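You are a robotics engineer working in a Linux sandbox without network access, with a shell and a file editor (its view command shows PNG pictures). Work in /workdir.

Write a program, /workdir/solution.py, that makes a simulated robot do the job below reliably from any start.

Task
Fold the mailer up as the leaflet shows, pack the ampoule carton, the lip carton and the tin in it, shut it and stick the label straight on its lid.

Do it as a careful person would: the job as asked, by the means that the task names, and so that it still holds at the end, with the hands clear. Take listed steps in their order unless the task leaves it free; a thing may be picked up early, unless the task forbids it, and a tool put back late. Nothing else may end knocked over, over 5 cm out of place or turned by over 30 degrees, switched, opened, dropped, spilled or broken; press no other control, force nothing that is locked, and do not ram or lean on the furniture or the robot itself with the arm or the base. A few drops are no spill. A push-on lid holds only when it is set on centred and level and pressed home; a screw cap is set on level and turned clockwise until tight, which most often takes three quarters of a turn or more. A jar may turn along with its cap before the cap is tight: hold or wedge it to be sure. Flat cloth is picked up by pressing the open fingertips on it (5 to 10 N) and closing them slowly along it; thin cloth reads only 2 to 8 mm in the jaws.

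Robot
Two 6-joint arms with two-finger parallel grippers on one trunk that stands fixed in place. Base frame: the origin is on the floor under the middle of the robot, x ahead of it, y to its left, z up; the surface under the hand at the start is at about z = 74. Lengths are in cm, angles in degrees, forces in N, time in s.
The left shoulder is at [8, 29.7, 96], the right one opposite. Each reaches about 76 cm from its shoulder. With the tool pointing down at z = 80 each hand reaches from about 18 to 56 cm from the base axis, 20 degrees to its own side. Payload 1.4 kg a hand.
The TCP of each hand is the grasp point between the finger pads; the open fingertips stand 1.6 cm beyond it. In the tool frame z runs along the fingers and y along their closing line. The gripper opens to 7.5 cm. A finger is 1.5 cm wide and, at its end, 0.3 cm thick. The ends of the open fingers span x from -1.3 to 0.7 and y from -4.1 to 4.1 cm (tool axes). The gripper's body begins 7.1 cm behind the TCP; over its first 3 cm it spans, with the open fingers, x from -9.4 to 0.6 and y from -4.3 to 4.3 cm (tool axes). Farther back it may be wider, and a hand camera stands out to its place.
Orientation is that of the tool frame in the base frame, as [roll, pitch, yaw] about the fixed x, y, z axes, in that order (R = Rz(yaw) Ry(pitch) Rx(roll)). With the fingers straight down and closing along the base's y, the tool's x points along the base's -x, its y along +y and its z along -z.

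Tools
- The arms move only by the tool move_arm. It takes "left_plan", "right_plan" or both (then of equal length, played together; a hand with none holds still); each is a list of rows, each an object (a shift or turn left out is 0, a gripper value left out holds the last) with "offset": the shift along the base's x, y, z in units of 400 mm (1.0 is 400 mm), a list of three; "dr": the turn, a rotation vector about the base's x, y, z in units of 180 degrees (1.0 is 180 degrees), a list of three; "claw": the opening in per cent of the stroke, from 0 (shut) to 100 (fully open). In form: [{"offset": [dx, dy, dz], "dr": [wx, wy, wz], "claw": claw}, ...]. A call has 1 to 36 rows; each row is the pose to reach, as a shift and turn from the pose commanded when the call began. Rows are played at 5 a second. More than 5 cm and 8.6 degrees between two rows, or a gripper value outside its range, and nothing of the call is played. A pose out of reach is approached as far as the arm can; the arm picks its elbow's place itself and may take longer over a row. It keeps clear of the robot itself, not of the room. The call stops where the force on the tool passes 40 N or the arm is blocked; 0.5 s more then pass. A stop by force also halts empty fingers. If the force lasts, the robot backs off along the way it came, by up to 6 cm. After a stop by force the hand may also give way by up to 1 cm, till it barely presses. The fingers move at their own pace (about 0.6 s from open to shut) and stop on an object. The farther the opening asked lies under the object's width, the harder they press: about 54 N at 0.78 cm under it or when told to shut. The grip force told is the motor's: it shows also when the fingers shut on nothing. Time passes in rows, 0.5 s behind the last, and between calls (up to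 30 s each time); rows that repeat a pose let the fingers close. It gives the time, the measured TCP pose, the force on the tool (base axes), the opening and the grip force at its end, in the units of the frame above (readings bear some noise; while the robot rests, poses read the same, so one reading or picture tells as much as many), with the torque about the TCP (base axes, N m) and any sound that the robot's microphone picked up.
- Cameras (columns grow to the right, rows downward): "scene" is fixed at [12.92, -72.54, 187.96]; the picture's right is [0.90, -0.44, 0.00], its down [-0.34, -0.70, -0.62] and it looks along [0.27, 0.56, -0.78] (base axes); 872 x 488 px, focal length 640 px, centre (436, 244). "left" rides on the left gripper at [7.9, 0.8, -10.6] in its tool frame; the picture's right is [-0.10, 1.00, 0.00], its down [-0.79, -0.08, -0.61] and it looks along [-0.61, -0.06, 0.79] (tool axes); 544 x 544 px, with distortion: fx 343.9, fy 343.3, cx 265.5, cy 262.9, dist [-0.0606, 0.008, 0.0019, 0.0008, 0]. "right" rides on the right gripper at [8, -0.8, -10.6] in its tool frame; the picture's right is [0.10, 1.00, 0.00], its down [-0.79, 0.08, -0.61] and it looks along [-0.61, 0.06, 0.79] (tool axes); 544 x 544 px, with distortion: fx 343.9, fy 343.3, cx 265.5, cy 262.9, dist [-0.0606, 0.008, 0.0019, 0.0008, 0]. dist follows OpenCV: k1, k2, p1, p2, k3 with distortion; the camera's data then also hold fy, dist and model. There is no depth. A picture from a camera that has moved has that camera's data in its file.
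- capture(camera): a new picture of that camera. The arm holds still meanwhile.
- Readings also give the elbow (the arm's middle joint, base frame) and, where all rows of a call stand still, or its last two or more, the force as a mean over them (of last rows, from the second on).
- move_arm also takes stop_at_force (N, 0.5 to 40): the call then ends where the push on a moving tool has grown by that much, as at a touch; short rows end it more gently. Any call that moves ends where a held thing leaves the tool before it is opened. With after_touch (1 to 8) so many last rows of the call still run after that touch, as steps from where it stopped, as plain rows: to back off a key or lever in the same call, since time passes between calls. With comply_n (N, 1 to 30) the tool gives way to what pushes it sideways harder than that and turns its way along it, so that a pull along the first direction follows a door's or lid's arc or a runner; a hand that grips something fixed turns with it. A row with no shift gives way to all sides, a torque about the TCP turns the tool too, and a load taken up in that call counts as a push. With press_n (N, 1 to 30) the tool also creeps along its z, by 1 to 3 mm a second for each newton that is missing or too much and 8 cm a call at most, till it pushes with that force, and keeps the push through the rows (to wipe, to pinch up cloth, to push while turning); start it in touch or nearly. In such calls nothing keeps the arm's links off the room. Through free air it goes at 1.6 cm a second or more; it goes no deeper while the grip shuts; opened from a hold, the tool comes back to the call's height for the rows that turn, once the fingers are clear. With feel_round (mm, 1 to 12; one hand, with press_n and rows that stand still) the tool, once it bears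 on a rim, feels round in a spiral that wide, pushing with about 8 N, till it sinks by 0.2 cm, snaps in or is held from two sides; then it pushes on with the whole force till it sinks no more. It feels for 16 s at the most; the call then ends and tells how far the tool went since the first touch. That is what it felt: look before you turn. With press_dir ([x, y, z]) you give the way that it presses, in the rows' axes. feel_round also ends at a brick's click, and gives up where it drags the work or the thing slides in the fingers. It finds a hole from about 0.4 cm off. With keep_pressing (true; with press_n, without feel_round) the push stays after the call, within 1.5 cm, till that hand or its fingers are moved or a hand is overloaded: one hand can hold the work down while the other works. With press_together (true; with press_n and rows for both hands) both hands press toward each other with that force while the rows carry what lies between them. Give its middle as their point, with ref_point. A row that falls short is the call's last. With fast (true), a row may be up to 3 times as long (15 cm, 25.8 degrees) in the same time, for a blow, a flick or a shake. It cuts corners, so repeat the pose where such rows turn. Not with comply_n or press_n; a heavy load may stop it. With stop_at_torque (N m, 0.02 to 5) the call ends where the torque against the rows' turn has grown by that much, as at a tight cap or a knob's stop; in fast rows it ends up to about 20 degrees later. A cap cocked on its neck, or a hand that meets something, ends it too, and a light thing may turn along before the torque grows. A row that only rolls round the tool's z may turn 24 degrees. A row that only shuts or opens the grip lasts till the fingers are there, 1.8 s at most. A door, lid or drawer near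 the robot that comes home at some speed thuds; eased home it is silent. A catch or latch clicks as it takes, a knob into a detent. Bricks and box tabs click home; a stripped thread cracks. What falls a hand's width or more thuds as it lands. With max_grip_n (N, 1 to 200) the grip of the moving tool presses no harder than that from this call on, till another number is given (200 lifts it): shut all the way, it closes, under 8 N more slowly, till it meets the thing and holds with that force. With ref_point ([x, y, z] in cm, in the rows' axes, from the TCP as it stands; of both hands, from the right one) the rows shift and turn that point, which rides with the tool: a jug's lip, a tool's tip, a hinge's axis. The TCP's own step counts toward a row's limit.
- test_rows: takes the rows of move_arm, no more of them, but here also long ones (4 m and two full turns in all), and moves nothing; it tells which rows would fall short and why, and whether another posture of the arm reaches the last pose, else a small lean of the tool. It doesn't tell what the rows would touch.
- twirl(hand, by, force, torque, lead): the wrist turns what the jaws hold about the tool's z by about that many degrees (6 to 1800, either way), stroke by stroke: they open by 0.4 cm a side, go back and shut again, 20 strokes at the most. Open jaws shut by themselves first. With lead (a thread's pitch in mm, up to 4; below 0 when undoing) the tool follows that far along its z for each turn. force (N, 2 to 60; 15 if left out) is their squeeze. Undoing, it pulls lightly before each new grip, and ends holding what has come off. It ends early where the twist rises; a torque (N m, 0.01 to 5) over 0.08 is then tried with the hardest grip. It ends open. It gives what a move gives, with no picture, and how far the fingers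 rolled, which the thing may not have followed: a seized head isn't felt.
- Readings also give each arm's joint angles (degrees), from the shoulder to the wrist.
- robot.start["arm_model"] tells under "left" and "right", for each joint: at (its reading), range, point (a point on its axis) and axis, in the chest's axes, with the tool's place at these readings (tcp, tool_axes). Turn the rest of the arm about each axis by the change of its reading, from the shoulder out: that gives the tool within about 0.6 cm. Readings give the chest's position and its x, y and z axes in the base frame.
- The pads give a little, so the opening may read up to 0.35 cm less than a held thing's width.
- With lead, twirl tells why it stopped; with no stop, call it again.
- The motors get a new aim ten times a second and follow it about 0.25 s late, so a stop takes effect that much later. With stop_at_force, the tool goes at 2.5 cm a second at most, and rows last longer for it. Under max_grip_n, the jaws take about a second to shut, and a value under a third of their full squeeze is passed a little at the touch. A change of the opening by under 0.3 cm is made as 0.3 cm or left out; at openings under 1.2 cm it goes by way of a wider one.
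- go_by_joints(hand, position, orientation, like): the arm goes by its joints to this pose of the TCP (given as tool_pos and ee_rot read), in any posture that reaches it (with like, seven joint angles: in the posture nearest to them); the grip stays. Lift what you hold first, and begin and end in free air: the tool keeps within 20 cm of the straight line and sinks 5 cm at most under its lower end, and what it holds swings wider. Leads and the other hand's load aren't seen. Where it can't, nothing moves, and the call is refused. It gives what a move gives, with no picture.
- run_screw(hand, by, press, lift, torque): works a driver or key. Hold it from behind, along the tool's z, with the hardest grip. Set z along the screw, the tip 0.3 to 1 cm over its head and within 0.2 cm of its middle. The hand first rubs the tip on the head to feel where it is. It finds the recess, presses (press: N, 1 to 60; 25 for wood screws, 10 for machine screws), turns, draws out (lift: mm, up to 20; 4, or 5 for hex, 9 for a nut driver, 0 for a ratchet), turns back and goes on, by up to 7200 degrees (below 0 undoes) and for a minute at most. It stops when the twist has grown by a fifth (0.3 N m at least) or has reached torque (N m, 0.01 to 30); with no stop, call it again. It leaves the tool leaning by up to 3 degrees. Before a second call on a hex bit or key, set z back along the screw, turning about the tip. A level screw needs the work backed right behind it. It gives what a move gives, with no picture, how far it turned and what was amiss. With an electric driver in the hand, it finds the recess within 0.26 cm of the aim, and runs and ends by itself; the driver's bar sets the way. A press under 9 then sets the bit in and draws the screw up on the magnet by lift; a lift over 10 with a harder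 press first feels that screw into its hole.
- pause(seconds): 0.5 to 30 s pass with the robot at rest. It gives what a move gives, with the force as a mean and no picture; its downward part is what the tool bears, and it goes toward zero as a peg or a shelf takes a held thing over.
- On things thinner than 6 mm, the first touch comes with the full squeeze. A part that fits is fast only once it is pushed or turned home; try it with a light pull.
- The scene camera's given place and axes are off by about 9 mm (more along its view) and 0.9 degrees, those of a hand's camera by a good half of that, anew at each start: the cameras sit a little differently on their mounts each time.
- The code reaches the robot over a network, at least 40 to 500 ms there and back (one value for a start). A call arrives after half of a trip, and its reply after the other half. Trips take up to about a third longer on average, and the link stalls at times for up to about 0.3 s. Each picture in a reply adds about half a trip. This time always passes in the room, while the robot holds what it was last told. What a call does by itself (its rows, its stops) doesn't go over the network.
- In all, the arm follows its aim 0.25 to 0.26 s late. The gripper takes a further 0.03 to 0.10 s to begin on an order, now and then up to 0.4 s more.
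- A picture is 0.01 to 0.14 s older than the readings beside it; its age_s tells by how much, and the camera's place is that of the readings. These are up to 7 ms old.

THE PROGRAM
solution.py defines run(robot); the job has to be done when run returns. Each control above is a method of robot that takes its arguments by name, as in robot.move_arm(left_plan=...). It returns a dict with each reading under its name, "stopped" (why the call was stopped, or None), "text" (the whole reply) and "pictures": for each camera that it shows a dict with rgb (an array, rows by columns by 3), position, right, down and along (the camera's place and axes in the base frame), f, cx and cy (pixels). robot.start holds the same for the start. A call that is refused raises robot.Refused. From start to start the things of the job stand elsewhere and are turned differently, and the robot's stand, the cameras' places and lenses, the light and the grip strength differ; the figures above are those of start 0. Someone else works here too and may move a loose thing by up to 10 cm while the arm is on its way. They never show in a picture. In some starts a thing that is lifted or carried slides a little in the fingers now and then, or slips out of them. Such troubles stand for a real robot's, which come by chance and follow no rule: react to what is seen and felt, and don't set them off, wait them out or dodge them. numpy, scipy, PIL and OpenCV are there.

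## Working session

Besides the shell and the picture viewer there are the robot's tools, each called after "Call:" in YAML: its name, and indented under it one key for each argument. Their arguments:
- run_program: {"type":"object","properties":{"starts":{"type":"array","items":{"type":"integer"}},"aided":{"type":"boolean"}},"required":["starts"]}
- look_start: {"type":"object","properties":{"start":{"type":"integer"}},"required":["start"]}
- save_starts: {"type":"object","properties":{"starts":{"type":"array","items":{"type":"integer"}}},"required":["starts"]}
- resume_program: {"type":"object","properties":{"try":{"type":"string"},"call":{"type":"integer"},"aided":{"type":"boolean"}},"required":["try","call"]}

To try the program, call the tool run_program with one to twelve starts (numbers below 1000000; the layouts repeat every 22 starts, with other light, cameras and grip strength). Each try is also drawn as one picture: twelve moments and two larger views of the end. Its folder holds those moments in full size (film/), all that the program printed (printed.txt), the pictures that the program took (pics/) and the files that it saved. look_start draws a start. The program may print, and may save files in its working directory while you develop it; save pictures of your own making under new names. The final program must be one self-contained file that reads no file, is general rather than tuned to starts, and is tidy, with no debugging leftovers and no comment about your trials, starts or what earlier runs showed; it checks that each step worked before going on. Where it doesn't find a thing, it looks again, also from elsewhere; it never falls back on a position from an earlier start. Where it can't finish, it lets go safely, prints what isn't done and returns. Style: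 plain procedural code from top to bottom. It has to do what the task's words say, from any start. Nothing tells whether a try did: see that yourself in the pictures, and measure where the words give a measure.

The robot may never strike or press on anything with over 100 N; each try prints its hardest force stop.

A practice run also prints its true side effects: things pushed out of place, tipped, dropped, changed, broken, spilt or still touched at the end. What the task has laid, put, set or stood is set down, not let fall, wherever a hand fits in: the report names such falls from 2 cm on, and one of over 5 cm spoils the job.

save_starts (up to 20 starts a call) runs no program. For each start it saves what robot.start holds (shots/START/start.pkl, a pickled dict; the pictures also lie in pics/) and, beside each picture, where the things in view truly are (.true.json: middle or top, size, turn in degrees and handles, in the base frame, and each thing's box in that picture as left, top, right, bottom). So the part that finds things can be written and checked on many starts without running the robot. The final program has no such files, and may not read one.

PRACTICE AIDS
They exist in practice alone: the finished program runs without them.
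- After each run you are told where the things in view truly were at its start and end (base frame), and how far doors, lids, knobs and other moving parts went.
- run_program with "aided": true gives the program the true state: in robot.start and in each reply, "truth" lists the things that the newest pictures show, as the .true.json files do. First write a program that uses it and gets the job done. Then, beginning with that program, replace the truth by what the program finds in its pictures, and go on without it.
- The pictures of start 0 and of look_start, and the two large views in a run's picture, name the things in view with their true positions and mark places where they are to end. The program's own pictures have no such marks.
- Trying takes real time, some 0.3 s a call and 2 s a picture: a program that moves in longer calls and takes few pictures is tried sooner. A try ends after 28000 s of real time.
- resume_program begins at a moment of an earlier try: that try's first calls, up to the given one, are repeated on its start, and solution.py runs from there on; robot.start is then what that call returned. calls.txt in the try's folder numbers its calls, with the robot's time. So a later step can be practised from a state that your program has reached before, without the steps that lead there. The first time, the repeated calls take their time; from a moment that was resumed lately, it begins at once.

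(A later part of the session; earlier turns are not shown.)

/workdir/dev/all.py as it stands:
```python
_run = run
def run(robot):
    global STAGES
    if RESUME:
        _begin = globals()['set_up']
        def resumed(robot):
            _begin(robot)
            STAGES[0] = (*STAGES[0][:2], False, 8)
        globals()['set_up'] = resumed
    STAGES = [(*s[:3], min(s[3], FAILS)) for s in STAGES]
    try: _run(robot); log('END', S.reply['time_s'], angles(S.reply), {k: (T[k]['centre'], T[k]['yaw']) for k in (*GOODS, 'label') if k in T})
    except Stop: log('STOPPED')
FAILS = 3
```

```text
truly, at the end (base frame, cm): mailer middle [38.8, 0.2, 74.1], turned -90.0 degrees; ampoule carton middle [31.7, 30.9, 84.0], turned 92.0 degrees; mailer inside top [39.2, 0.2, 74.3], turned -90.0 degrees; lip carton middle [49.8, 31.0, 75.2], turned 92.0 degrees; tin middle [42.5, 31.0, 75.2], turned 90.0 degrees; label middle [41.6, -39.6, 81.5], turned -84.0 degrees; goods tray middle [39.3, 31.0, 74.6], turned 90.0 degrees; mailer left wall top middle [38.8, 10.2, 81.0], turned to 88.2 degrees (shut 90.0, open 0.0); mailer right lid wing middle [44.6, -11.5, 86.4], turned to 0.1 degrees (shut 90.0, open 0.0); mailer left outer wall middle [38.8, 10.5, 77.6], turned to 89.6 degrees (shut 90.0, open 0.0); mailer left lid wing middle [44.5, 11.9, 86.4], turned to 0.1 degrees (shut 90.0, open 0.0); mailer left inner wall middle [38.8, 9.8, 77.6], turned to 91.1 degrees (shut 90.0, open 0.0); mailer right wall top middle [38.8, -9.8, 80.9], turned to 91.0 degrees (shut 90.0, open 0.0); mailer right front ear middle [35.6, -9.8, 77.4], turned to 89.5 degrees (shut 90.0, open 0.0); mailer right outer wall middle [38.8, -10.2, 77.6], turned to 89.6 degrees (shut 90.0, open 0.0);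 mailer right inner wall middle [38.8, -9.5, 77.6], turned to 88.4 degrees (shut 90.0, open 0.0)
truly, parts that move: mailer front wall turns from 90 (shut) to 0 (open) degrees: 0 at the start, 0 to 160.7 on the way, 89.4 at the end; mailer right front ear turns from 90 (shut) to 0 (open) degrees: -0 at the start, -75.5 to 172 on the way, 89.5 at the end; mailer right outer wall turns from 90 (shut) to 0 (open) degrees: -0 at the start, -0 to 90.4 on the way, 89.6 at the end; mailer right wall top turns from 90 (shut) to 0 (open) degrees: 0 at the start, 0 to 91 on the way, 91 at the end; mailer back wall turns from 90 (shut) to 0 (open) degrees: -0 at the start, -0.2 to 89.4 on the way, 89.4 at the end; mailer left front ear turns from 90 (shut) to 0 (open) degrees: -0 at the start, -75.5 to 172 on the way, 89.5 at the end; mailer right back ear turns from 90 (shut) to 0 (open) degrees: 0 at the start, 0 to 172 on the way, 89.5 at the end; mailer right inner wall turns from 90 (shut) to 0 (open) degrees: 0 at the start, -0.1 to 111.2 on the way, 88.4 at the end
Traceback (most recent call last):
  File "solution.py", line 2464, in run
    try: _run(robot); log('END', S.reply['time_s'], angles(S.reply), {k: (T[k]['centre'], T[k]['yaw']) for k in (*GOODS, 'label') if k in T})
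         ~~~~^^^^^^^
  File "solution.py", line 2271, in run
    see_through(*stage)
    ~~~~~~~~~~~^^^^^^^^
  File "solution.py", line 2253, in see_through
    if not take_step():
           ~~~~~~~~~^^
  File "solution.py", line 1913, in pack_next
    if inside_by(name, search_for(name, [lay_good(next(iter(S.held)), name)])[0]) < 0:
                                         ~~~~~~~~^^^^^^^^^^^^^^^^^^^^^^^^^^
  File "solution.py", line 2415, in g
    if not DRY and sys._getframe(1).f_code.co_name.endswith('_next'): checkpoint('%03d_%s' % (S.robot.n + BASE, name))
                                                                      ~~~~~~~~~~^^^^^^^^^^^^^^^^^^^^^^^^^^^^^^^^^^^^^^
  File "solution.py", line 2316, in checkpoint
    if not DRY: pickle.dump((S.robot.n + BASE, state(), T), open(f'cp_{name}.pkl', 'wb'))
                                               ~~~~~^^
  File "solution.py", line 2313, in state
    def state(skip=()): return pickle.loads(pickle.dumps({k: (v if k not in ('aim', 'sent') else {h: tuple(w) for h, w in v.items()}) for k, v in vars(S).items() if k not in ('robot', 'reply', 'views', 'held', *skip)} | {'held': {h: tuple(w) for h, w in S.held.items()}}))
                                            ~~~~~~~~~~~~^^^^^^^^^^^^^^^^^^^^^^^^^^^^^^^^^^^^^^^^^^^^^^^^^^^^^^^^^^^^^^^^^^^^^^^^^^^^^^^^^^^^^^^^^^^^^^^^^^^^^^^^^^^^^^^^^^^^^^^^^^^^^^^^^^^^^^^^^^^^^^^^^^^^^^^^^^^^^^^^^^^^^^^^^^^^^^^^^^^^^^^^^^^^^^^^^^^^^^^^^^^^^^^^^^^^^^^
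_pickle.PicklingError: Can't pickle <class '<run_path>.Way'>: import of module '<run_path>' failed

start 9: the program ran to its end; ended at 510 s after 300 calls; force stops 1, the hardest at 40 N; side effects: none; picture: runs/079_start9/film.png
truly, at the start (base frame, cm): mailer middle [32.8, 0.9, 74.1], turned -99.0 degrees; ampoule carton middle [49.1, 32.3, 75.2], turned -93.0 degrees; mailer inside top [33.2, 0.8, 74.3], turned -99.0 degrees; lip carton middle [31.2, 33.9, 75.2], turned -93.0 degrees; tin middle [38.4, 33.3, 75.2], turned -95.0 degrees; label middle [42.1, -36.4, 81.5], turned -92.0 degrees; mailer front wall middle [23.9, 2.2, 74.1], turned to 0.0 degrees (shut 90.0, open 0.0); mailer right front ear middle [22.1, -10.1, 74.1], turned to -0.0 degrees (shut 90.0, open 0.0); mailer right outer wall middle [30.7, -12.7, 74.1], turned to -0.0 degrees (shut 90.0, open 0.0); mailer left inner wall middle [36.0, 21.8, 74.1], turned to 0.0 degrees (shut 90.0, open 0.0); mailer left wall top middle [35.5, 18.1, 74.1], turned to 0.0 degrees (shut 90.0, open 0.0); mailer left outer wall middle [34.9, 14.4, 74.1], turned to -0.0 degrees (shut 90.0, open 0.0); mailer left front ear middle [25.9, 14.6, 74.1], turned to -0.0 degrees (shut 90.0, open 0.0); mailer back wall middle [41.7, -0.5, 74.1], turned to -0.0 degrees (shut 90.0, open 0.0); mailer right wall top middle [30.1, -16.4, 74.1], turned to 0.0 degrees (shut 90.0, open 0.0); mailer right back ear middle [39.7, -12.9, 74.1], turned to 0.0 degrees (shut 90.0, open 0.0)
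truly, at the end (base frame, cm): mailer middle [54.2, -14.7, 78.6], turned -144.0 degrees; ampoule carton middle [49.1, 32.3, 75.2], turned -93.0 degrees; mailer inside top [54.5, -15.1, 78.6], turned -144.0 degrees; label middle [42.1, -36.4, 81.5], turned -92.0 degrees; mailer right front ear middle [43.6, -19.4, 81.5], turned to 73.0 degrees (shut 90.0, open 0.0); mailer right inner wall middle [37.4, -27.2, 76.0], turned to 1.9 degrees (shut 90.0, open 0.0); mailer right wall top middle [40.3, -25.0, 76.1], turned to 1.7 degrees (shut 90.0, open 0.0); mailer right outer wall middle [43.3, -22.7, 76.5], turned to 4.4 degrees (shut 90.0, open 0.0); goods tray middle [41.6, 33.0, 74.6], turned -95.0 degrees; label feeder middle [46.4, -36.6, 77.7], turned -92.0 degrees; mailer right back ear middle [51.1, -27.5, 77.5], turned to 88.4 degrees (shut 90.0, open 0.0); mailer front wall middle [50.7, -11.3, 83.7], turned to 78.4 degrees (shut 90.0, open 0.0); mailer right lid wing middle [55.4, -35.6, 74.9], turned to -0.7 degrees (shut 90.0, open 0.0); mailer back wall middle [59.6, -21.6, 76.8], turned to 21.1 degrees (shut 90.0, open 0.0); mailer left front ear middle [60.1, -7.6, 85.0], turned to 92.1 degrees (shut 90.0, open 0.0); mailer lid middle [64.8, -28.9, 76.9], turned to -0.6 degrees (shut 90.0, open 0.0)
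truly, parts that move: mailer front wall turns from 90 (shut) to 0 (open) degrees: 0 at the start, 0 to 161 on the way, 78.4 at the end; mailer right front ear turns from 90 (shut) to 0 (open) degrees: -0 at the start, -76.6 to 172 on the way, 73 at the end; mailer right outer wall turns from 90 (shut) to 0 (open) degrees: -0 at the start, -0 to 15.3 on the way, 4.4 at the end; mailer left inner wall turns from 90 (shut) to 0 (open) degrees: 0 at the start, -0.1 to 35.7 on the way, 14.5 at the end; mailer left wall top turns from 90 (shut) to 0 (open) degrees: 0 at the start, 0 to 22.1 on the way, 7.5 at the end; mailer left outer wall turns from 90 (shut) to 0 (open) degrees: -0 at the start, -0 to 2.7 on the way, 1 at the end; mailer left front ear turns from 90 (shut) to 0 (open) degrees: -0 at the start, -76.6 to 172 on the way, 92.1 at the end; mailer back wall turns from 90 (shut) to 0 (open) degrees: -0 at the start, -0.1 to 63.1 on the way, 21.1 at the end
Trying again, as the mailer is not as expected.
Trying again, as the mailer is not as expected.
Trying again, as the mailer is not as expected.
Stopped, as the mailer is not as expected. Not done: folding the mailer, packing, shutting the lid, sticking the label on.

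start 16: the program crashed; ended at 699 s after 362 calls; force stops 1, the hardest at 40 N; side effects: gift ampoule is still touched; picture: runs/079_start16/film.png
truly, at the start (base frame, cm): mailer middle [41.1, -0.4, 74.1], turned -86.0 degrees; ampoule carton middle [37.7, 33.9, 75.2], turned 90.0 degrees; mailer inside top [41.5, -0.4, 74.3], turned -86.0 degrees; lip carton middle [55.7, 33.3, 75.2], turned 90.0 degrees; tin middle [48.4, 33.5, 75.2], turned 88.0 degrees; label middle [45.7, -34.3, 81.5], turned -93.0 degrees; label feeder middle [50.0, -34.5, 77.7], turned -93.0 degrees; mailer right inner wall middle [42.5, -21.5, 74.1], turned to 0.0 degrees (shut 90.0, open 0.0); mailer right wall top middle [42.2, -17.9, 74.1], turned to 0.0 degrees (shut 90.0, open 0.0); goods tray middle [45.2, 33.6, 74.6], turned 88.0 degrees; mailer right front ear middle [33.0, -13.5, 74.1], turned to -0.0 degrees (shut 90.0, open 0.0); mailer right outer wall middle [42.0, -14.1, 74.1], turned to -0.0 degrees (shut 90.0, open 0.0); mailer left inner wall middle [39.8, 20.7, 74.1], turned to 0.0 degrees (shut 90.0, open 0.0); mailer right back ear middle [50.8, -12.3, 74.1], turned to 0.0 degrees (shut 90.0, open 0.0); mailer left wall top middle [40.0, 17.0, 74.1], turned to 0.0 degrees (shut 90.0, open 0.0); mailer left front ear middle [31.5, 11.5, 74.1], turned to -0.0 degrees (shut 90.0, open 0.0)
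truly, at the end (base frame, cm): mailer middle [39.3, 2.0, 74.1], turned -90.0 degrees; ampoule carton middle [37.9, 33.9, 83.9], turned 90.0 degrees; mailer inside top [39.7, 2.0, 74.3], turned -90.0 degrees; lip carton middle [55.7, 33.3, 75.2], turned 90.0 degrees; tin middle [48.4, 33.5, 75.2], turned 88.0 degrees; label middle [45.7, -34.3, 81.5], turned -93.0 degrees; goods tray middle [45.2, 33.6, 74.6], turned 88.0 degrees; mailer left lid wing middle [45.0, 13.7, 86.4], turned to 0.8 degrees (shut 90.0, open 0.0); mailer left wall top middle [39.3, 12.0, 81.0], turned to 83.2 degrees (shut 90.0, open 0.0); mailer left outer wall middle [39.3, 12.3, 77.6], turned to 89.6 degrees (shut 90.0, open 0.0); mailer left inner wall middle [39.3, 11.6, 77.7], turned to 96.2 degrees (shut 90.0, open 0.0); mailer right lid wing middle [45.0, -9.8, 86.4], turned to 0.2 degrees (shut 90.0, open 0.0); mailer right wall top middle [39.3, -8.0, 81.0], turned to 89.1 degrees (shut 90.0, open 0.0); mailer right front ear middle [36.1, -8.0, 77.4], turned to 89.5 degrees (shut 90.0, open 0.0); mailer right outer wall middle [39.3, -8.4, 77.6], turned to 89.6 degrees (shut 90.0, open 0.0); label feeder middle [50.0, -34.5, 77.7], turned -93.0 degrees
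truly, parts that move: mailer right inner wall turns from 90 (shut) to 0 (open) degrees: 0 at the start, -0.2 to 108.6 on the way, 90.3 at the end; mailer right wall top turns from 90 (shut) to 0 (open) degrees: 0 at the start, -0.2 to 89.5 on the way, 89.1 at the end; mailer right front ear turns from 90 (shut) to 0 (open) degrees: -0 at the start, -76.9 to 172 on the way, 89.5 at the end; mailer right outer wall turns from 90 (shut) to 0 (open) degrees: -0 at the start, -0.1 to 90.4 on the way, 89.6 at the end; mailer left inner wall turns from 90 (shut) to 0 (open) degrees: 0 at the start, -0.5 to 110.4 on the way, 96.2 at the end; mailer right back ear turns from 90 (shut) to 0 (open) degrees: 0 at the start, 0 to 172 on the way, 89.5 at the end; mailer left wall top turns from 90 (shut) to 0 (open) degrees: 0 at the start, -0.5 to 86 on the way, 83.2 at the end; mailer left front ear turns from 90 (shut) to 0 (open) degrees: -0 at the start, -76.9 to 172 on the way, 89.5 at the end
Traceback (most recent call last):
  File "solution.py", line 2464, in run
    try: _run(robot); log('END', S.reply['time_s'], angles(S.reply), {k: (T[k]['centre'], T[k]['yaw']) for k in (*GOODS, 'label') if k in T})
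         ~~~~^^^^^^^
  File "solution.py", line 2271, in run
    see_through(*stage)
    ~~~~~~~~~~~^^^^^^^^
  File "solution.py", line 2253, in see_through
    if not take_step():
           ~~~~~~~~~^^
  File "solution.py", line 1913, in pack_next
    if inside_by(name, search_for(name, [lay_good(next(iter(S.held)), name)])[0]) < 0:
                                         ~~~~~~~~^^^^^^^^^^^^^^^^^^^^^^^^^^
  File "solution.py", line 2415, in g
    if not DRY and sys._getframe(1).f_code.co_name.endswith('_next'): checkpoint('%03d_%s' % (S.robot.n + BASE, name))
                                                                      ~~~~~~~~~~^^^^^^^^^^^^^^^^^^^^^^^^^^^^^^^^^^^^^^
  File "solution.py", line 2316, in checkpoint
    if not DRY: pickle.dump((S.robot.n + BASE, state(), T), open(f'cp_{name}.pkl', 'wb'))
                                               ~~~~~^^
  File "solution.py", line 2313, in state
    def state(skip=()): return pickle.loads(pickle.dumps({k: (v if k not in ('aim', 'sent') else {h: tuple(w) for h, w in v.items()}) for k, v in vars(S).items() if k not in ('robot', 'reply', 'views', 'held', *skip)} | {'held': {h: tuple(w) for h, w in S.held.items()}}))
                                            ~~~~~~~~~~~~^^^^^^^^^^^^^^^^^^^^^^^^^^^^^^^^^^^^^^^^^^^^^^^^^^^^^^^^^^^^^^^^^^^^^^^^^^^^^^^^^^^^^^^^^^^^^^^^^^^^^^^^^^^^^^^^^^^^^^^^^^^^^^^^^^^^^^^^^^^^^^^^^^^^^^^^^^^^^^^^^^^^^^^^^^^^^^^^^^^^^^^^^^^^^^^^^^^^^^^^^^^^^^^^^^^^^^^
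_pickle.PicklingError: Can't pickle <class '<run_path>.Way'>: import of module '<run_path>' failed

start 18: the program crashed; ended at 725 s after 410 calls; force stops 3, the hardest at 40 N; side effects: gift ampoule is still touched; picture: runs/079_start18/film.png
truly, at the start (base frame, cm): mailer middle [38.3, 7.3, 74.1], turned -58.0 degrees; ampoule carton middle [36.5, 38.7, 75.2], turned 100.0 degrees; mailer inside top [38.6, 7.5, 74.3], turned -58.0 degrees; lip carton middle [54.3, 41.3, 75.2], turned 100.0 degrees; tin middle [47.1, 40.2, 75.2], turned 98.0 degrees; label middle [47.0, -36.0, 81.5], turned -71.0 degrees; label feeder middle [51.0, -34.6, 77.7], turned -71.0 degrees; mailer right front ear middle [37.4, -8.1, 74.1], turned to -0.0 degrees (shut 90.0, open 0.0); goods tray middle [43.9, 39.8, 74.6], turned 98.0 degrees; mailer left inner wall middle [27.0, 25.2, 74.1], turned to 0.0 degrees (shut 90.0, open 0.0); mailer right inner wall middle [49.5, -10.6, 74.1], turned to 0.0 degrees (shut 90.0, open 0.0); mailer right wall top middle [47.6, -7.5, 74.1], turned to 0.0 degrees (shut 90.0, open 0.0); mailer left wall top middle [29.0, 22.1, 74.1], turned to 0.0 degrees (shut 90.0, open 0.0); mailer right outer wall middle [45.6, -4.4, 74.1], turned to -0.0 degrees (shut 90.0, open 0.0); mailer left outer wall middle [31.0, 18.9, 74.1], turned to -0.0 degrees (shut 90.0, open 0.0)
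truly, at the end (base frame, cm): mailer middle [37.9, 0.7, 74.1], turned -90.0 degrees; ampoule carton middle [36.6, 38.7, 84.0], turned 100.0 degrees; mailer inside top [38.3, 0.7, 74.3], turned -90.0 degrees; lip carton middle [54.3, 41.3, 75.2], turned 100.0 degrees; tin middle [47.1, 40.2, 75.2], turned 98.0 degrees; label middle [47.0, -36.0, 81.5], turned -71.0 degrees; goods tray middle [43.9, 39.8, 74.6], turned 98.0 degrees; mailer right lid wing middle [43.7, -11.1, 86.4], turned to 0.1 degrees (shut 90.0, open 0.0); mailer right wall top middle [37.9, -9.4, 81.0], turned to 90.1 degrees (shut 90.0, open 0.0); mailer right front ear middle [34.7, -9.4, 77.4], turned to 89.5 degrees (shut 90.0, open 0.0); mailer right outer wall middle [37.9, -9.7, 77.6], turned to 89.6 degrees (shut 90.0, open 0.0); mailer left lid wing middle [43.6, 12.4, 86.4], turned to 0.2 degrees (shut 90.0, open 0.0); mailer left wall top middle [37.9, 10.7, 81.0], turned to 83.0 degrees (shut 90.0, open 0.0); label feeder middle [51.0, -34.6, 77.7], turned -71.0 degrees; mailer left outer wall middle [37.9, 11.0, 77.6], turned to 89.6 degrees (shut 90.0, open 0.0); mailer left inner wall middle [37.9, 10.3, 77.7], turned to 96.3 degrees (shut 90.0, open 0.0)
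truly, parts that move: mailer right front ear turns from 90 (shut) to 0 (open) degrees: -0 at the start, -76.1 to 172 on the way, 89.5 at the end; mailer left inner wall turns from 90 (shut) to 0 (open) degrees: 0 at the start, 0 to 110.2 on the way, 96.3 at the end; mailer right inner wall turns from 90 (shut) to 0 (open) degrees: 0 at the start, -0.2 to 109.9 on the way, 89.3 at the end; mailer right wall top turns from 90 (shut) to 0 (open) degrees: 0 at the start, -0.2 to 90.1 on the way, 90.1 at the end; mailer left wall top turns from 90 (shut) to 0 (open) degrees: 0 at the start, 0 to 86.1 on the way, 83 at the end; mailer right outer wall turns from 90 (shut) to 0 (open) degrees: -0 at the start, -1.3 to 90.4 on the way, 89.6 at the end; mailer left outer wall turns from 90 (shut) to 0 (open) degrees: -0 at the start, -0 to 90.4 on the way, 89.6 at the end; mailer left back ear turns from 90 (shut) to 0 (open) degrees: 0 at the start, 0 to 172 on the way, 89.5 at the end
Trying again, as the front wall did not come off the table.
Traceback (most recent call last):
  File "solution.py", line 2464, in run
    try: _run(robot); log('END', S.reply['time_s'], angles(S.reply), {k: (T[k]['centre'], T[k]['yaw']) for k in (*GOODS, 'label') if k in T})
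         ~~~~^^^^^^^
  File "solution.py", line 2271, in run
    see_through(*stage)
    ~~~~~~~~~~~^^^^^^^^
  File "solution.py", line 2253, in see_through
    if not take_step():
           ~~~~~~~~~^^
  File "solution.py", line 1913, in pack_next
    if inside_by(name, search_for(name, [lay_good(next(iter(S.held)), name)])[0]) < 0:
                                         ~~~~~~~~^^^^^^^^^^^^^^^^^^^^^^^^^^
  File "solution.py", line 2415, in g
    if not DRY and sys._getframe(1).f_code.co_name.endswith('_next'): checkpoint('%03d_%s' % (S.robot.n + BASE, name))
                                                                      ~~~~~~~~~~^^^^^^^^^^^^^^^^^^^^^^^^^^^^^^^^^^^^^^
  File "solution.py", line 2316, in checkpoint
    if not DRY: pickle.dump((S.robot.n + BASE, state(), T), open(f'cp_{name}.pkl', 'wb'))
                                               ~~~~~^^
  File "solution.py", line 2313, in state
    def state(skip=()): return pickle.loads(pickle.dumps({k: (v if k not in ('aim', 'sent') else {h: tuple(w) for h, w in v.items()}) for k, v in vars(S).items() if k not in ('robot', 'reply', 'views', 'held', *skip)} | {'held': {h: tuple(w) for h, w in S.held.items()}}))
                                            ~~~~~~~~~~~~^^^^^^^^^^^^^^^^^^^^^^^^^^^^^^^^^^^^^^^^^^^^^^^^^^^^^^^^^^^^^^^^^^^^^^^^^^^^^^^^^^^^^^^^^^^^^^^^^^^^^^^^^^^^^^^^^^^^^^^^^^^^^^^^^^^^^^^^^^^^^^^^^^^^^^^^^^^^^^^^^^^^^^^^^^^^^^^^^^^^^^^^^^^^^^^^^^^^^^^^^^^^^^^^^^^^^^^
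_pickle.PicklingError: Can't pickle <class '<run_path>.Way'>: import of module '<run_path>' failed
```

```bash
cd /workdir && ls runs | tail -15 && wc -l src/*.py dev/aid.py dev/all.py && grep -n "def state" -A14 dev/aid.py
```

```text
078_start6
078_start7
078_start8
079_start1
079_start10
079_start12
079_start16
079_start18
079_start2
079_start25
079_start4
079_start5
079_start6
079_start8
079_start9
   333 src/10_arm.py
   254 src/20_mailer.py
   250 src/30_vision.py
   261 src/35_look.py
   336 src/40_fold.py
    87 src/42_slide.py
    90 src/44_ears.py
   163 src/45_walls.py
   142 src/50_pack.py
   129 src/55_lid.py
   151 src/60_label.py
    84 src/70_run.py
   173 dev/aid.py
    13 dev/all.py
  2466 total
33:def state(skip=()): return pickle.loads(pickle.dumps({k: (v if k not in ('aim', 'sent') else {h: tuple(w) for h, w in v.items()}) for k, v in vars(S).items() if k not in ('robot', 'reply', 'views', 'held', *skip)} | {'held': {h: tuple(w) for h, w in S.held.items()}}))
34-def checkpoint(name):
35-    log(f'== {name} t={S.reply["time_s"]}')
36-    if not DRY: pickle.dump((S.robot.n + BASE, state(), T), open(f'cp_{name}.pkl', 'wb'))
37-def why(arm, cloud, other):
38-    c = arm.centres[:arm.real]; d, i = cloud.query(c); d = d - arm.radii; r, b = np.unravel_index(d.argmin(), d.shape)
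39-    loc = (cloud.data[i[r, b]] - placed(S.mailer, np.zeros(3))) @ about(Z, S.mailer[2])
40-    out = 'cloud %.1f ball %d row %d/%d at %s' % (d.min(), b, r, arm.real, loc.round(0))
41-    out += ' table %.1f' % (c[..., 2] - TABLE - arm.radii)[:, :len(ARM_BALLS)].min()
42-    out += ' beam %.1f' % (np.hypot(np.maximum(arm.centres[:, 5:, 0] - BEAM[0], 0), np.maximum(arm.centres[:, 5:, 2] - BEAM[1], 0)) - arm.radii[5:]).min()
43-    if other is not None: out += ' arm %.1f' % min((length(arm.centres[:, :, None] - o[None, None]) - arm.radii[:, None] - other.radii).min() for o in other.centres)
44-    return out
45-_move, _choose = move, choose
46-def move(plans, *a, **k):
47-    ok = _move(plans, *a, **k)
```

```bash
cd /workdir && cat src/40_fold.py
```

```text
# ---------------------------------------------------------------- laying the blank straight

BEST_X = 38.5
# Inner corners of the blank that face each other, with room for a fingertip of the left and of the right hand.
CORNER_PAIRS = np.array([np.multiply(pair, (side, 1, 1))[::order] for side, order in product((1, -1), (1, -1)) for pair in (
    [(15.7, -6.25, 0), (-15.7, 6.25, 0)], [(9.35, 23.45, 0), (-15.7, -6.25, 0)], [(9.35, 23.45, 0), (0, -12, 0)])])


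def cramped(pose, room, us, vs):
    return max(room - room_at(placed(pose, [*product(us, vs, [0])])).min(), 0)


def far_off(pose, hand, place, most):
    return max(length((at(hand, (*place, 0), TOOL_DOWN, pose=pose).p - shoulder(hand))[:2]) - most, 0)


def too_near(pose, least, us, v):
    """By how much these places lie too near the robot's body."""
    return max(least - placed(pose, [(u, v, 0) for u in us])[:, 0].min(), 0)


def wrung(pose, hand, place, R):
    """By how much a hand that works in this posture comes too near its joints' limits, or stretches its arm."""
    q = joints_of(hand, [at(hand, place, R, pose=pose)], S.error[hand])
    return max(12 - limit_margin(q), 0) ** 2 / 7 + 0.25 * max(50 - q[0, 2], 0)


def askew(pose):
    return 0.5 * abs(pose[0] - BEST_X) + 0.15 * abs(pose[1]) + 0.15 * abs(pose[2] + 90)


# Costs for a pose of the mailer that leaves too little room for a piece of work, or puts it out of reach.

def unfit_for_front_wall(pose):
    """The blank lies either with room for a finger before the wall, or with the wall over the table's edge."""
    x = max(S.edge + (8.5 if S.edge >= 29.5 else 15.2), BEST_X)
    return (3 * max(abs(pose[0] - x) - 0.3, 0) + 2 * max(BEST_X - 0.5 - pose[0], 0) + 0.7 * max(abs(wrap(pose[2] + 90)) - 1, 0) + far_off(pose, 'left', (4, 4), 49)
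            + far_off(pose, 'right', (0, -8), 45) + 2 * max(2 - blank_room(pose), 0))


def unfit_for_front_ears(pose):
    return 3 * too_near(pose, 31, (-EAR_U, EAR_U), -6) + 2 * cramped(pose, 2, (-16, 16, 22), (-11, -6))


def unfit_for_back_ears(pose):
    return (3 * cramped(pose, 3, (-17, 18, 24), (5, 12))
            + sum(2 * far_off(pose, hand, (16, 8.5), 50) + 2 * far_off(pose, hand, (4, 4), 53) for hand in HANDS))


def unfit_for_left_wall(pose):
    return (3 * cramped(pose, 5, [-FLAP_U], (-3, 0, 3)) + 3 * far_off(pose, 'right', (EAR_U, 10.5), 46.5)
            + 2 * far_off(pose, 'left', (3, 0), 52) + 3 * too_near(pose, 36.5, (-26, -FLOOR_U), 0)
            + wrung(pose, 'left', (9, ROLL_V, 7), tool(63, ROLL_TILT)))


def unfit_for_right_wall(pose):
    return (3 * cramped(pose, 4, (26, 31, 36), (-5, 0, 5, 9)) + 2 * far_off(pose, 'left', (3, 0), 47)
            + 2 * far_off(pose, 'right', (FLOOR_U, 3), 50) + 3 * too_near(pose, 36.5, (-FLOOR_U, 26), 0)
            + wrung(pose, 'right', (9, ROLL_V, 7), tool(63, ROLL_TILT)))


def unfit_for_lid(pose):
    postures = [(hand, (19, 8.5, 15.5), tool(60, spin=90)) for hand in HANDS]
    postures += [('right', (6, 9, 27), tool(52, spin=90)), ('left', (2, 5.5, 22), about(X, -8) @ tool(35, spin=90))]
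    return (0.8 * max(35 - abs(S.places['label'][1] - pose[1]), 0) + 3 * too_near(pose, 36.5, (-FLOOR_U, FLOOR_U), 0)
            + sum(wrung(pose, *posture) for posture in postures))


def blank_room(pose):
    return room_at(placed(pose, BLANK_OUTLINE)).min()


def next_pose(goal):
    """Where the next drag should take the blank: nearer to the goal, clear of the other things, on the table."""
    turn = wrap(goal[2] - S.mailer[2])
    goal = np.r_[goal[:2], S.mailer[2] + turn]
    rooms = [blank_room(pose) for pose in np.linspace(S.mailer, goal, 6)]
    if abs(turn) <= 15 or abs(turn) <= 50 and min(rooms) > min(rooms[0], rooms[-1], 2.5) - 1:
        return goal
    turn /= max(np.ceil(abs(turn) / 48), 2)

    def cost(pose):
        total = 0.2 * length(pose[:2] - goal[:2]) + 0.2 * awkwardness(drag_tracks(CORNER_PAIRS, pose)).min()
        for passed in [*np.linspace(S.mailer, pose, 5)[1:], pose + (0, 0, 0.35 * turn)]:
            nearest = placed(passed, BLANK_OUTLINE)[:, 0].min()
            total += 0.5 * max(5.5 - blank_room(passed), 0) ** 2 + max(S.edge - 9 - nearest, 0) + max(11 - nearest, 0)
        return total
    shifts = np.arange(-12.5, 12.6, 1.25)
    return min((np.array([goal[0] + dx, goal[1] + dy, S.mailer[2] + turn]) for dx, dy in product(shifts, shifts)), key=cost)


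def drag_tracks(pairs, target):
    """The ways of these pairs of corners over the table, by step, pair and hand."""
    return np.array([placed(pose, pairs) for pose in np.linspace(S.mailer, target, 6)])


def awkwardness(tracks):
    reach = np.maximum(length(tracks[..., :2] - [(37, 14), (37, -14)]) - 5, 0) ** 2 / 10
    off_table = np.maximum(max(S.edge + 2.5, 23.5) - tracks[..., 0], 0)
    blocked = np.maximum(4 - room_at(tracks.reshape(-1, 3)), 0).reshape(reach.shape)
    blocked = blocked + np.maximum(17 - length(tracks[..., :2] - S.places['feeder'][:2]), 0)
    crossed = np.maximum(12 - (tracks[..., 0, 1] - tracks[..., 1, 1]), 0)
    return (reach + 9 * off_table + 3 * blocked).max(0).sum(1) + 3 * crossed.max(0)


def drag_ways(hand, pair, target, lean, forward, yaw):
    """A shut finger comes down beside the blank, slides into its corner and takes that along, pushing toward the other hand."""
    R, k = tool(lean, forward, yaw), HANDS.index(hand)
    tracks, mirrored = drag_tracks(pair, target), about(Z, -90) * (OUTWARD[hand], 1, 0)
    first, last = (placed(pose, pair[k] + 1.1 * np.sign(pair[k])) for pose in (S.mailer, target))
    ahead, across = np.gradient(tracks[:, k], axis=0) @ mirrored, (tracks[:, 1 - k] - tracks[:, k]) @ mirrored
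    squeezes = 4.5 * across / length(across)[:, None] - 4 * Z
    pushes = squeezes + 2 * ahead / np.maximum(length(ahead), 0.15)[:, None]
    steps = [(first, 9, 0 * Z), (first, 1.5, 0 * Z), (first, 0, 0 * Z), (first, 0, -4 * Z), (tracks[0, k], 0, squeezes[0]),
             *((p, 0, push) for p, push in zip(tracks[:, k], pushes)), (tracks[-1, k], 0, squeezes[-1]), (last, 0.2, 0 * Z), (last, 1, 0 * Z)]
    return [at(hand, (0, 0, dip(R) + z), R, push=push, pose=(*p[:2], -90)) for p, z, push in steps]


def drag(target):
    """The hands take the flat blank between two of its inner corners and slide it to the target pose.

    They go a little farther than that, for the play that the fingers have in the corners.
    """
    pairs = CORNER_PAIRS[(CORNER_PAIRS[..., 0] != 0).all(1) | (edge_height('front wall') < 0.8)]
    pair = pairs[awkwardness(drag_tracks(pairs, target)).argmin()]
    target = target + (target - S.mailer) / max(length(placed(target, pair) - placed(S.mailer, pair)).mean(), 0.5)
    postures, other = {}, None
    for hand in HANDS:
        postures[hand] = choose(hand, lambda **posture: drag_ways(hand, pair, target, **posture), obstacles(), other,
                                lean=(5, 12, -3, 20), forward=(5, 12, -3, 20, -10, 28), yaw=(0, 20, 40, 70))
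        other = swept(hand, drag_ways(hand, pair, target, **postures[hand]))
    arrive({hand: drag_ways(hand, pair, target, **postures[hand])[0] for hand in HANDS})
    for hand in HANDS:
        look(hand)
    plans = {hand: drag_ways(hand, pair, target, **postures[hand]) for hand in HANDS}
    together({hand: ways[:2] for hand, ways in plans.items()}, 3, settle=0)
    together({hand: ways[2:4] for hand, ways in plans.items()}, 0.6, settle=0)
    if move({hand: ways[4:] for hand, ways in plans.items()}, 1.0, settle=0):
        S.mailer = target
    together({hand: [shifted(S.aim[hand], 9 * Z)] for hand in HANDS}, 3, settle=0)


def lay_straight():
    poses = [np.array([x, y, -90]) for x, y in product(np.arange(36, 50, 0.5), np.arange(-22, 22, 1.0))]
    goal = min(poses, key=lambda pose: unfit_for_front_wall(pose) + 0.3 * (unfit_for_back_ears(pose) + unfit_for_left_wall(pose) + askew(pose)))
    shortfall = np.zeros(3)
    for tries in range(9):
        if unfit_for_front_wall(S.mailer) < unfit_for_front_wall(goal) + 2.5 + 0.5 * tries:
            return
        target = next_pose(goal)
        drag(target + shortfall)
        if not find_mailer([picture(hand) for hand in HANDS]) and not find_mailer(look_from(LOOKOUTS[1:2])):
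            raise Failed('the blank was lost from sight')
        shortfall[:2] = np.clip(shortfall + 0.7 * (target - S.mailer), -2.2, 2.2)[:2]
    raise Failed('the blank could not be laid straight')


# ---------------------------------------------------------------- creasing flaps that lie on the table

def hold_down(hand, places, avoid, sweeps=(), push=(0, 0, -21), tight=False):
    """Presses the mailer on the table with the shut fingers, out of the way of the other hand's waypoints.

    Where that is tight, only the hand's pressing pose is kept out of their way, but by a wider berth.
    """
    def make(place, lean, forward, turn):
        R = tool(lean, forward, *turn)
        return [at(hand, (*place, z + CARD + dip(R)), R, push=share * np.array(push)) for z, share in ((9, 0), (1.8, 0), (-0.1, 0), (-0.1, 1))]
    chosen = choose(hand, lambda **choice: make(**choice)[3 * tight:], obstacles(sweeps=sweeps), swept(OTHER[hand], avoid, 1.5 * tight),
                    place=places, lean=(20, 30, 10, 40, 48), forward=(10, 0, 20, -10, -20),
                    turn=((0, 0), (0, 45), (0, 90), (0, 20), (-25, 0), (25, 0), (25, 90), (-50, 0)))
    arrive({hand: make(**chosen)[0], OTHER[hand]: avoid[0]})
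    look(hand)
    ways = make(**chosen)
    stroke(hand, ways[:2], cm=3, settle=0)
    stroke(hand, ways[2:], cm=0.7)


def let_go(hand):
    here = S.aim[hand]
    stroke(hand, [shifted(here, 0.3 * Z), shifted(here, 8.5 * Z)], cm=2.5, settle=0)


# The height of an edge that a finger can get under.
RAISED = 1.3
# A flap that lies on the table: a point of its hinge, the way it runs from there and how far.
Flap = namedtuple('Flap', 'hinge runs span')


def round_hinge(flap, angle, radius, behind=0.45, lowest=0.5):
    """The place just behind the flap's outer face at this angle and distance from its hinge."""
    c, s = cos_sin(angle)
    place = flap.hinge + flap.runs * (radius * c + behind * s)
    return place + Z * max(CARD / 2 + radius * s - behind * c, lowest)


def leaning(flap, R, lean):
    return about(np.cross(flap.runs, Z), -lean) @ R


def pry_ways(hand, flap, R, floor=0.0, edge=0.0):
    """The upright finger meets the table beside the flap, pushes on its edge and lifts it by friction."""
    def beside(out, z, inward=0, down=0):
        return at(hand, flap.hinge + flap.runs * (flap.span + 0.3 + out) + z * Z, R, push=-inward * flap.runs - down * Z)
    lift = []
    for angle in np.linspace(0, 48, 4):
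        c, s = cos_sin(angle)
        lift.append(at(hand, flap.hinge + flap.runs * (0.3 + edge + flap.span * c) + Z * (floor + 0.3 + flap.span * s), R,
                       push=-7.5 * (c * flap.runs + 0.3 * s * Z)))
    return SimpleNamespace(over=[beside(1.3, 9), beside(1.3, 3)], touch=[beside(1.3, dip(R)), beside(1.3, dip(R) - 0.1, down=6)],
                           push=[beside(1.3, floor, 2, 4), beside(0, floor, 10, 4), beside(0, floor, 7.5, 3)], lift=lift,
                           leave=[beside(0.5, 0.75 * flap.span + 0.5), beside(1.8, 0.6 * flap.span)])


def joined(parts):
    return [way for ways in vars(parts).values() for way in ways]


def pry(hand, flap, R):
    ways = pry_ways(hand, flap, R)
    stroke(hand, ways.over[1:] + ways.touch, cm=0.8)
    floor = tip_on_mailer(hand)[2]
    stroke(hand, pry_ways(hand, flap, R, floor).push, cm=0.6)
    edge = np.clip((tip_on_mailer(hand) - flap.hinge) @ flap.runs - flap.span - 0.3, -0.8, 0.8)
    ways = pry_ways(hand, flap, R, floor, edge)
    stroke(hand, ways.lift, cm=1.6, settle=0)
    stroke(hand, ways.leave + ways.over[1:], cm=2)


def pry_up(hand, name, flap, postures, hold_places, then=(), sweeps=()):
    """Lifts a flap's edge off the table while the other hand holds the blank down, clear also of the waypoints that follow."""
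    R = choose(hand, lambda R: joined(pry_ways(hand, flap, R)), obstacles(without=[name]), None, R=postures)['R']
    hold_down(OTHER[hand], hold_places, [*joined(pry_ways(hand, flap, R)), *then], sweeps)
    stroke(hand, pry_ways(hand, flap, R).over, cm=3)
    look(hand, spread=STILL)
    for _ in range(5):
        if edge_height(name) < RAISED:
            pry(hand, flap, R)
            look(hand, {name: (S.folds[name], 16)})
    if edge_height(name) < RAISED:
        raise Failed(f'the {name} did not come off the table')


def scoop_ways(hand, flap, R, leans):
    """The leaning finger gets under the raised edge and carries the flap round its hinge until it lies flat."""
    def way(angle, distance, push=(0, 0, 0)):
        tilted = leaning(flap, R, np.interp(angle, (0, 70), leans))
        return at(hand, round_hinge(flap, angle, distance, lowest=dip(tilted) + 0.15), tilted, push=push)
    span, radius = flap.span, 3.5
    return SimpleNamespace(
        enter=[way(30, span + 3), way(0, span + 1.5), way(0, span - 0.6), way(20, span - 0.9), way(40, span - 1.4)],
        carry=[way(angle, radius) for angle in np.linspace(60, 172, 8)] + [way(175, radius, -4 * Z)],
        leave=[way(150, radius), way(120, radius), way(95, radius + 0.5), way(72, span + 0.5), way(62, span + 4)])


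# From this angle on the shut fingers can get under the front wall.
PRIED = 26
# Ways to pry up the front wall: the push, and the hand's lean, yaw and forward tilt at first, in between and for the lift.
ROCKING = (8.5, (-3, 14, 8), (28, 14, 8), (28, -4, 20))
WIDE_ROCKING = (9, (-3, 24, 3), (30, 24, 3), (30, -4, 20))
RUBBING = (11, (0, 0, 2), (8, 0, 2), (8, 0, 2))


def front_wall_pry_ways(u, manner=ROCKING, floor=0.0, edge=0.0):
    """The pad of one open finger meets the wall's edge. Rocked on its corner, the finger becomes a ramp under that edge."""
    def way(radius, z, inward, down, posture, gap=6):
        lean, yaw, forward = posture
        R = about(Z, -yaw) @ about(X, forward) @ tool(lean, spin=90)
        place = (u + 0.55 * (1 - cos_sin(lean)[0]), -FLOOR_V - radius, z + 0.5 * abs(R[2, 0]))
        return at('right', place, R, gap, inward * Y - down * Z, finger=-Y)
    push, first, rocked, ramp = manner
    lift = [way(edge + WALL * c - 0.1, floor - 0.7 + WALL * s, push * (1 - 0.45 * s), -2 * s, ramp, 6 - 3 * s)
            for c, s in map(cos_sin, range(14, 71, 14))]
    return SimpleNamespace(
        over=[way(8.2, 9, 0, 0, rocked), way(8.2, 3, 0, 0, rocked), way(8.2, 1.2, 0, 0, first)], touch=[way(8.2, 0.1, 0, 0, first), way(8.2, 0, 0, 6, first)],
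        push=[way(8.2, floor, 2, 4, first), way(6.9, floor, push + 1, 4, first), way(6.9, floor, push, 4, first)],
        rock=[way(WALL + edge, floor, push, 3, posture) for posture in (rocked, ramp)],
        under=[way(8.2, 0.9, 0, 0, ramp), way(6.9, 0.8, 2, 0, ramp)], lift=lift,
        leave=[way(5, 7, 0, 0, ramp, 3.2), way(8.2, 9, 0, 0, rocked)])


def pry_front_wall(u, manner):
    ways = front_wall_pry_ways(u, manner)
    raised = S.folds['front wall'] > 14
    if raised:
        stroke('right', ways.over[:2] + ways.under, cm=1.8)
    else:
        stroke('right', ways.over, cm=3, settle=0)
        stroke('right', ways.touch, cm=0.7)
        floor = tip_on_mailer('right')[2] - ways.touch[1].p[2] + TABLE
        stroke('right', front_wall_pry_ways(u, manner, floor).push, cm=0.6)
        edge = np.clip((S.aim['right'].p - as_true('right', reading('right')).p) @ about(Z, S.mailer[2])[:, 1], -0.8, 0.8)
        ways = front_wall_pry_ways(u, manner, floor, edge)
        stroke('right', ways.rock, settle=0)
    stroke('right', ways.lift[:2], settle=0)
    if raised or felt('right') @ ways.lift[1].push > 2 * length(ways.lift[1].push):
        stroke('right', ways.lift[2:], settle=0)
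    stroke('right', ways.leave, cm=2)


def front_wall_fold_ways(u, lean, forward):
    """The shut fingers carry the raised wall over until it nearly lies on the floor, so that it springs back to upright."""
    def way(angle, radius=5.0, force=0.0):
        c, s = cos_sin(angle)
        place = round_hinge(Flap(np.array([u, -FLOOR_V, 0]), -Y, WALL), angle, radius)
        return at('right', place, tool(lean, np.interp(radius, (5, 8), (28, forward)), spin=90), push=force * (s * Y + c * Z))
    return SimpleNamespace(enter=[way(50, 12), way(20, 8.5), way(15, 6.5), way(40, 5.8, 3)],
                           carry=[way(angle, force=angle / 20) for angle in (60, 80, 100, 120, 140, 158, 171)] + [way(171, force=13)],
                           leave=[way(171, force=6), way(150, force=4), way(120, force=2), way(95), way(80), way(70, 8), way(70, 11)])


def fold_front_wall():
    """The fingers keep beside the wall's notch, and the left hand holds the floor about in line with their push."""
    parts = S.unsure = ['front wall', 'left front ear', 'right front ear']
    if S.folds['front wall'] < PRIED:
        lay_straight()
    u = min((4.5, 2.4, -2.4, -3.5, -4.8), key=lambda u: abs(placed(S.mailer, (u, 0, 0))[1] + 1))
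    chosen = choose('right', lambda **choice: joined(front_wall_fold_ways(**choice)), obstacles(without=parts), None,
                    u=(min(u + 4.5, 6.9) if u > -3 else -3.6,), lean=(28, 20), forward=(18, 10, 3))
    path = joined(front_wall_pry_ways(u)) + joined(front_wall_pry_ways(u, WIDE_ROCKING)) + joined(front_wall_fold_ways(**chosen))
    hold_down('left', [(-u + side, 3.0) for side in (3, 4, 5)], path, [{'front wall': angle} for angle in (75, 130, 165)],
              (0, -4, -22), tight=True)
    look('right')
    for manner in (ROCKING, WIDE_ROCKING, RUBBING, ROCKING, RUBBING):
        if S.folds['front wall'] < PRIED and abs(wrap(S.mailer[2] + 90)) < 15:
            pry_front_wall(u, manner)
            look('right', {'front wall': (S.folds['front wall'], 15, 33)})
    if S.folds['front wall'] < PRIED:
        raise Failed('the front wall did not come off the table')
    ways = front_wall_fold_ways(**chosen)
    stroke('right', ways.enter[:2], cm=2.5, settle=0)
    stroke('right', ways.enter[2:] + ways.carry, settle=4)
    stroke('right', ways.leave, cm=1.6)
    look('right', {'front wall': (60, 88), 'left front ear': (-38,), 'right front ear': (-38,)})
    let_go('left')
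```

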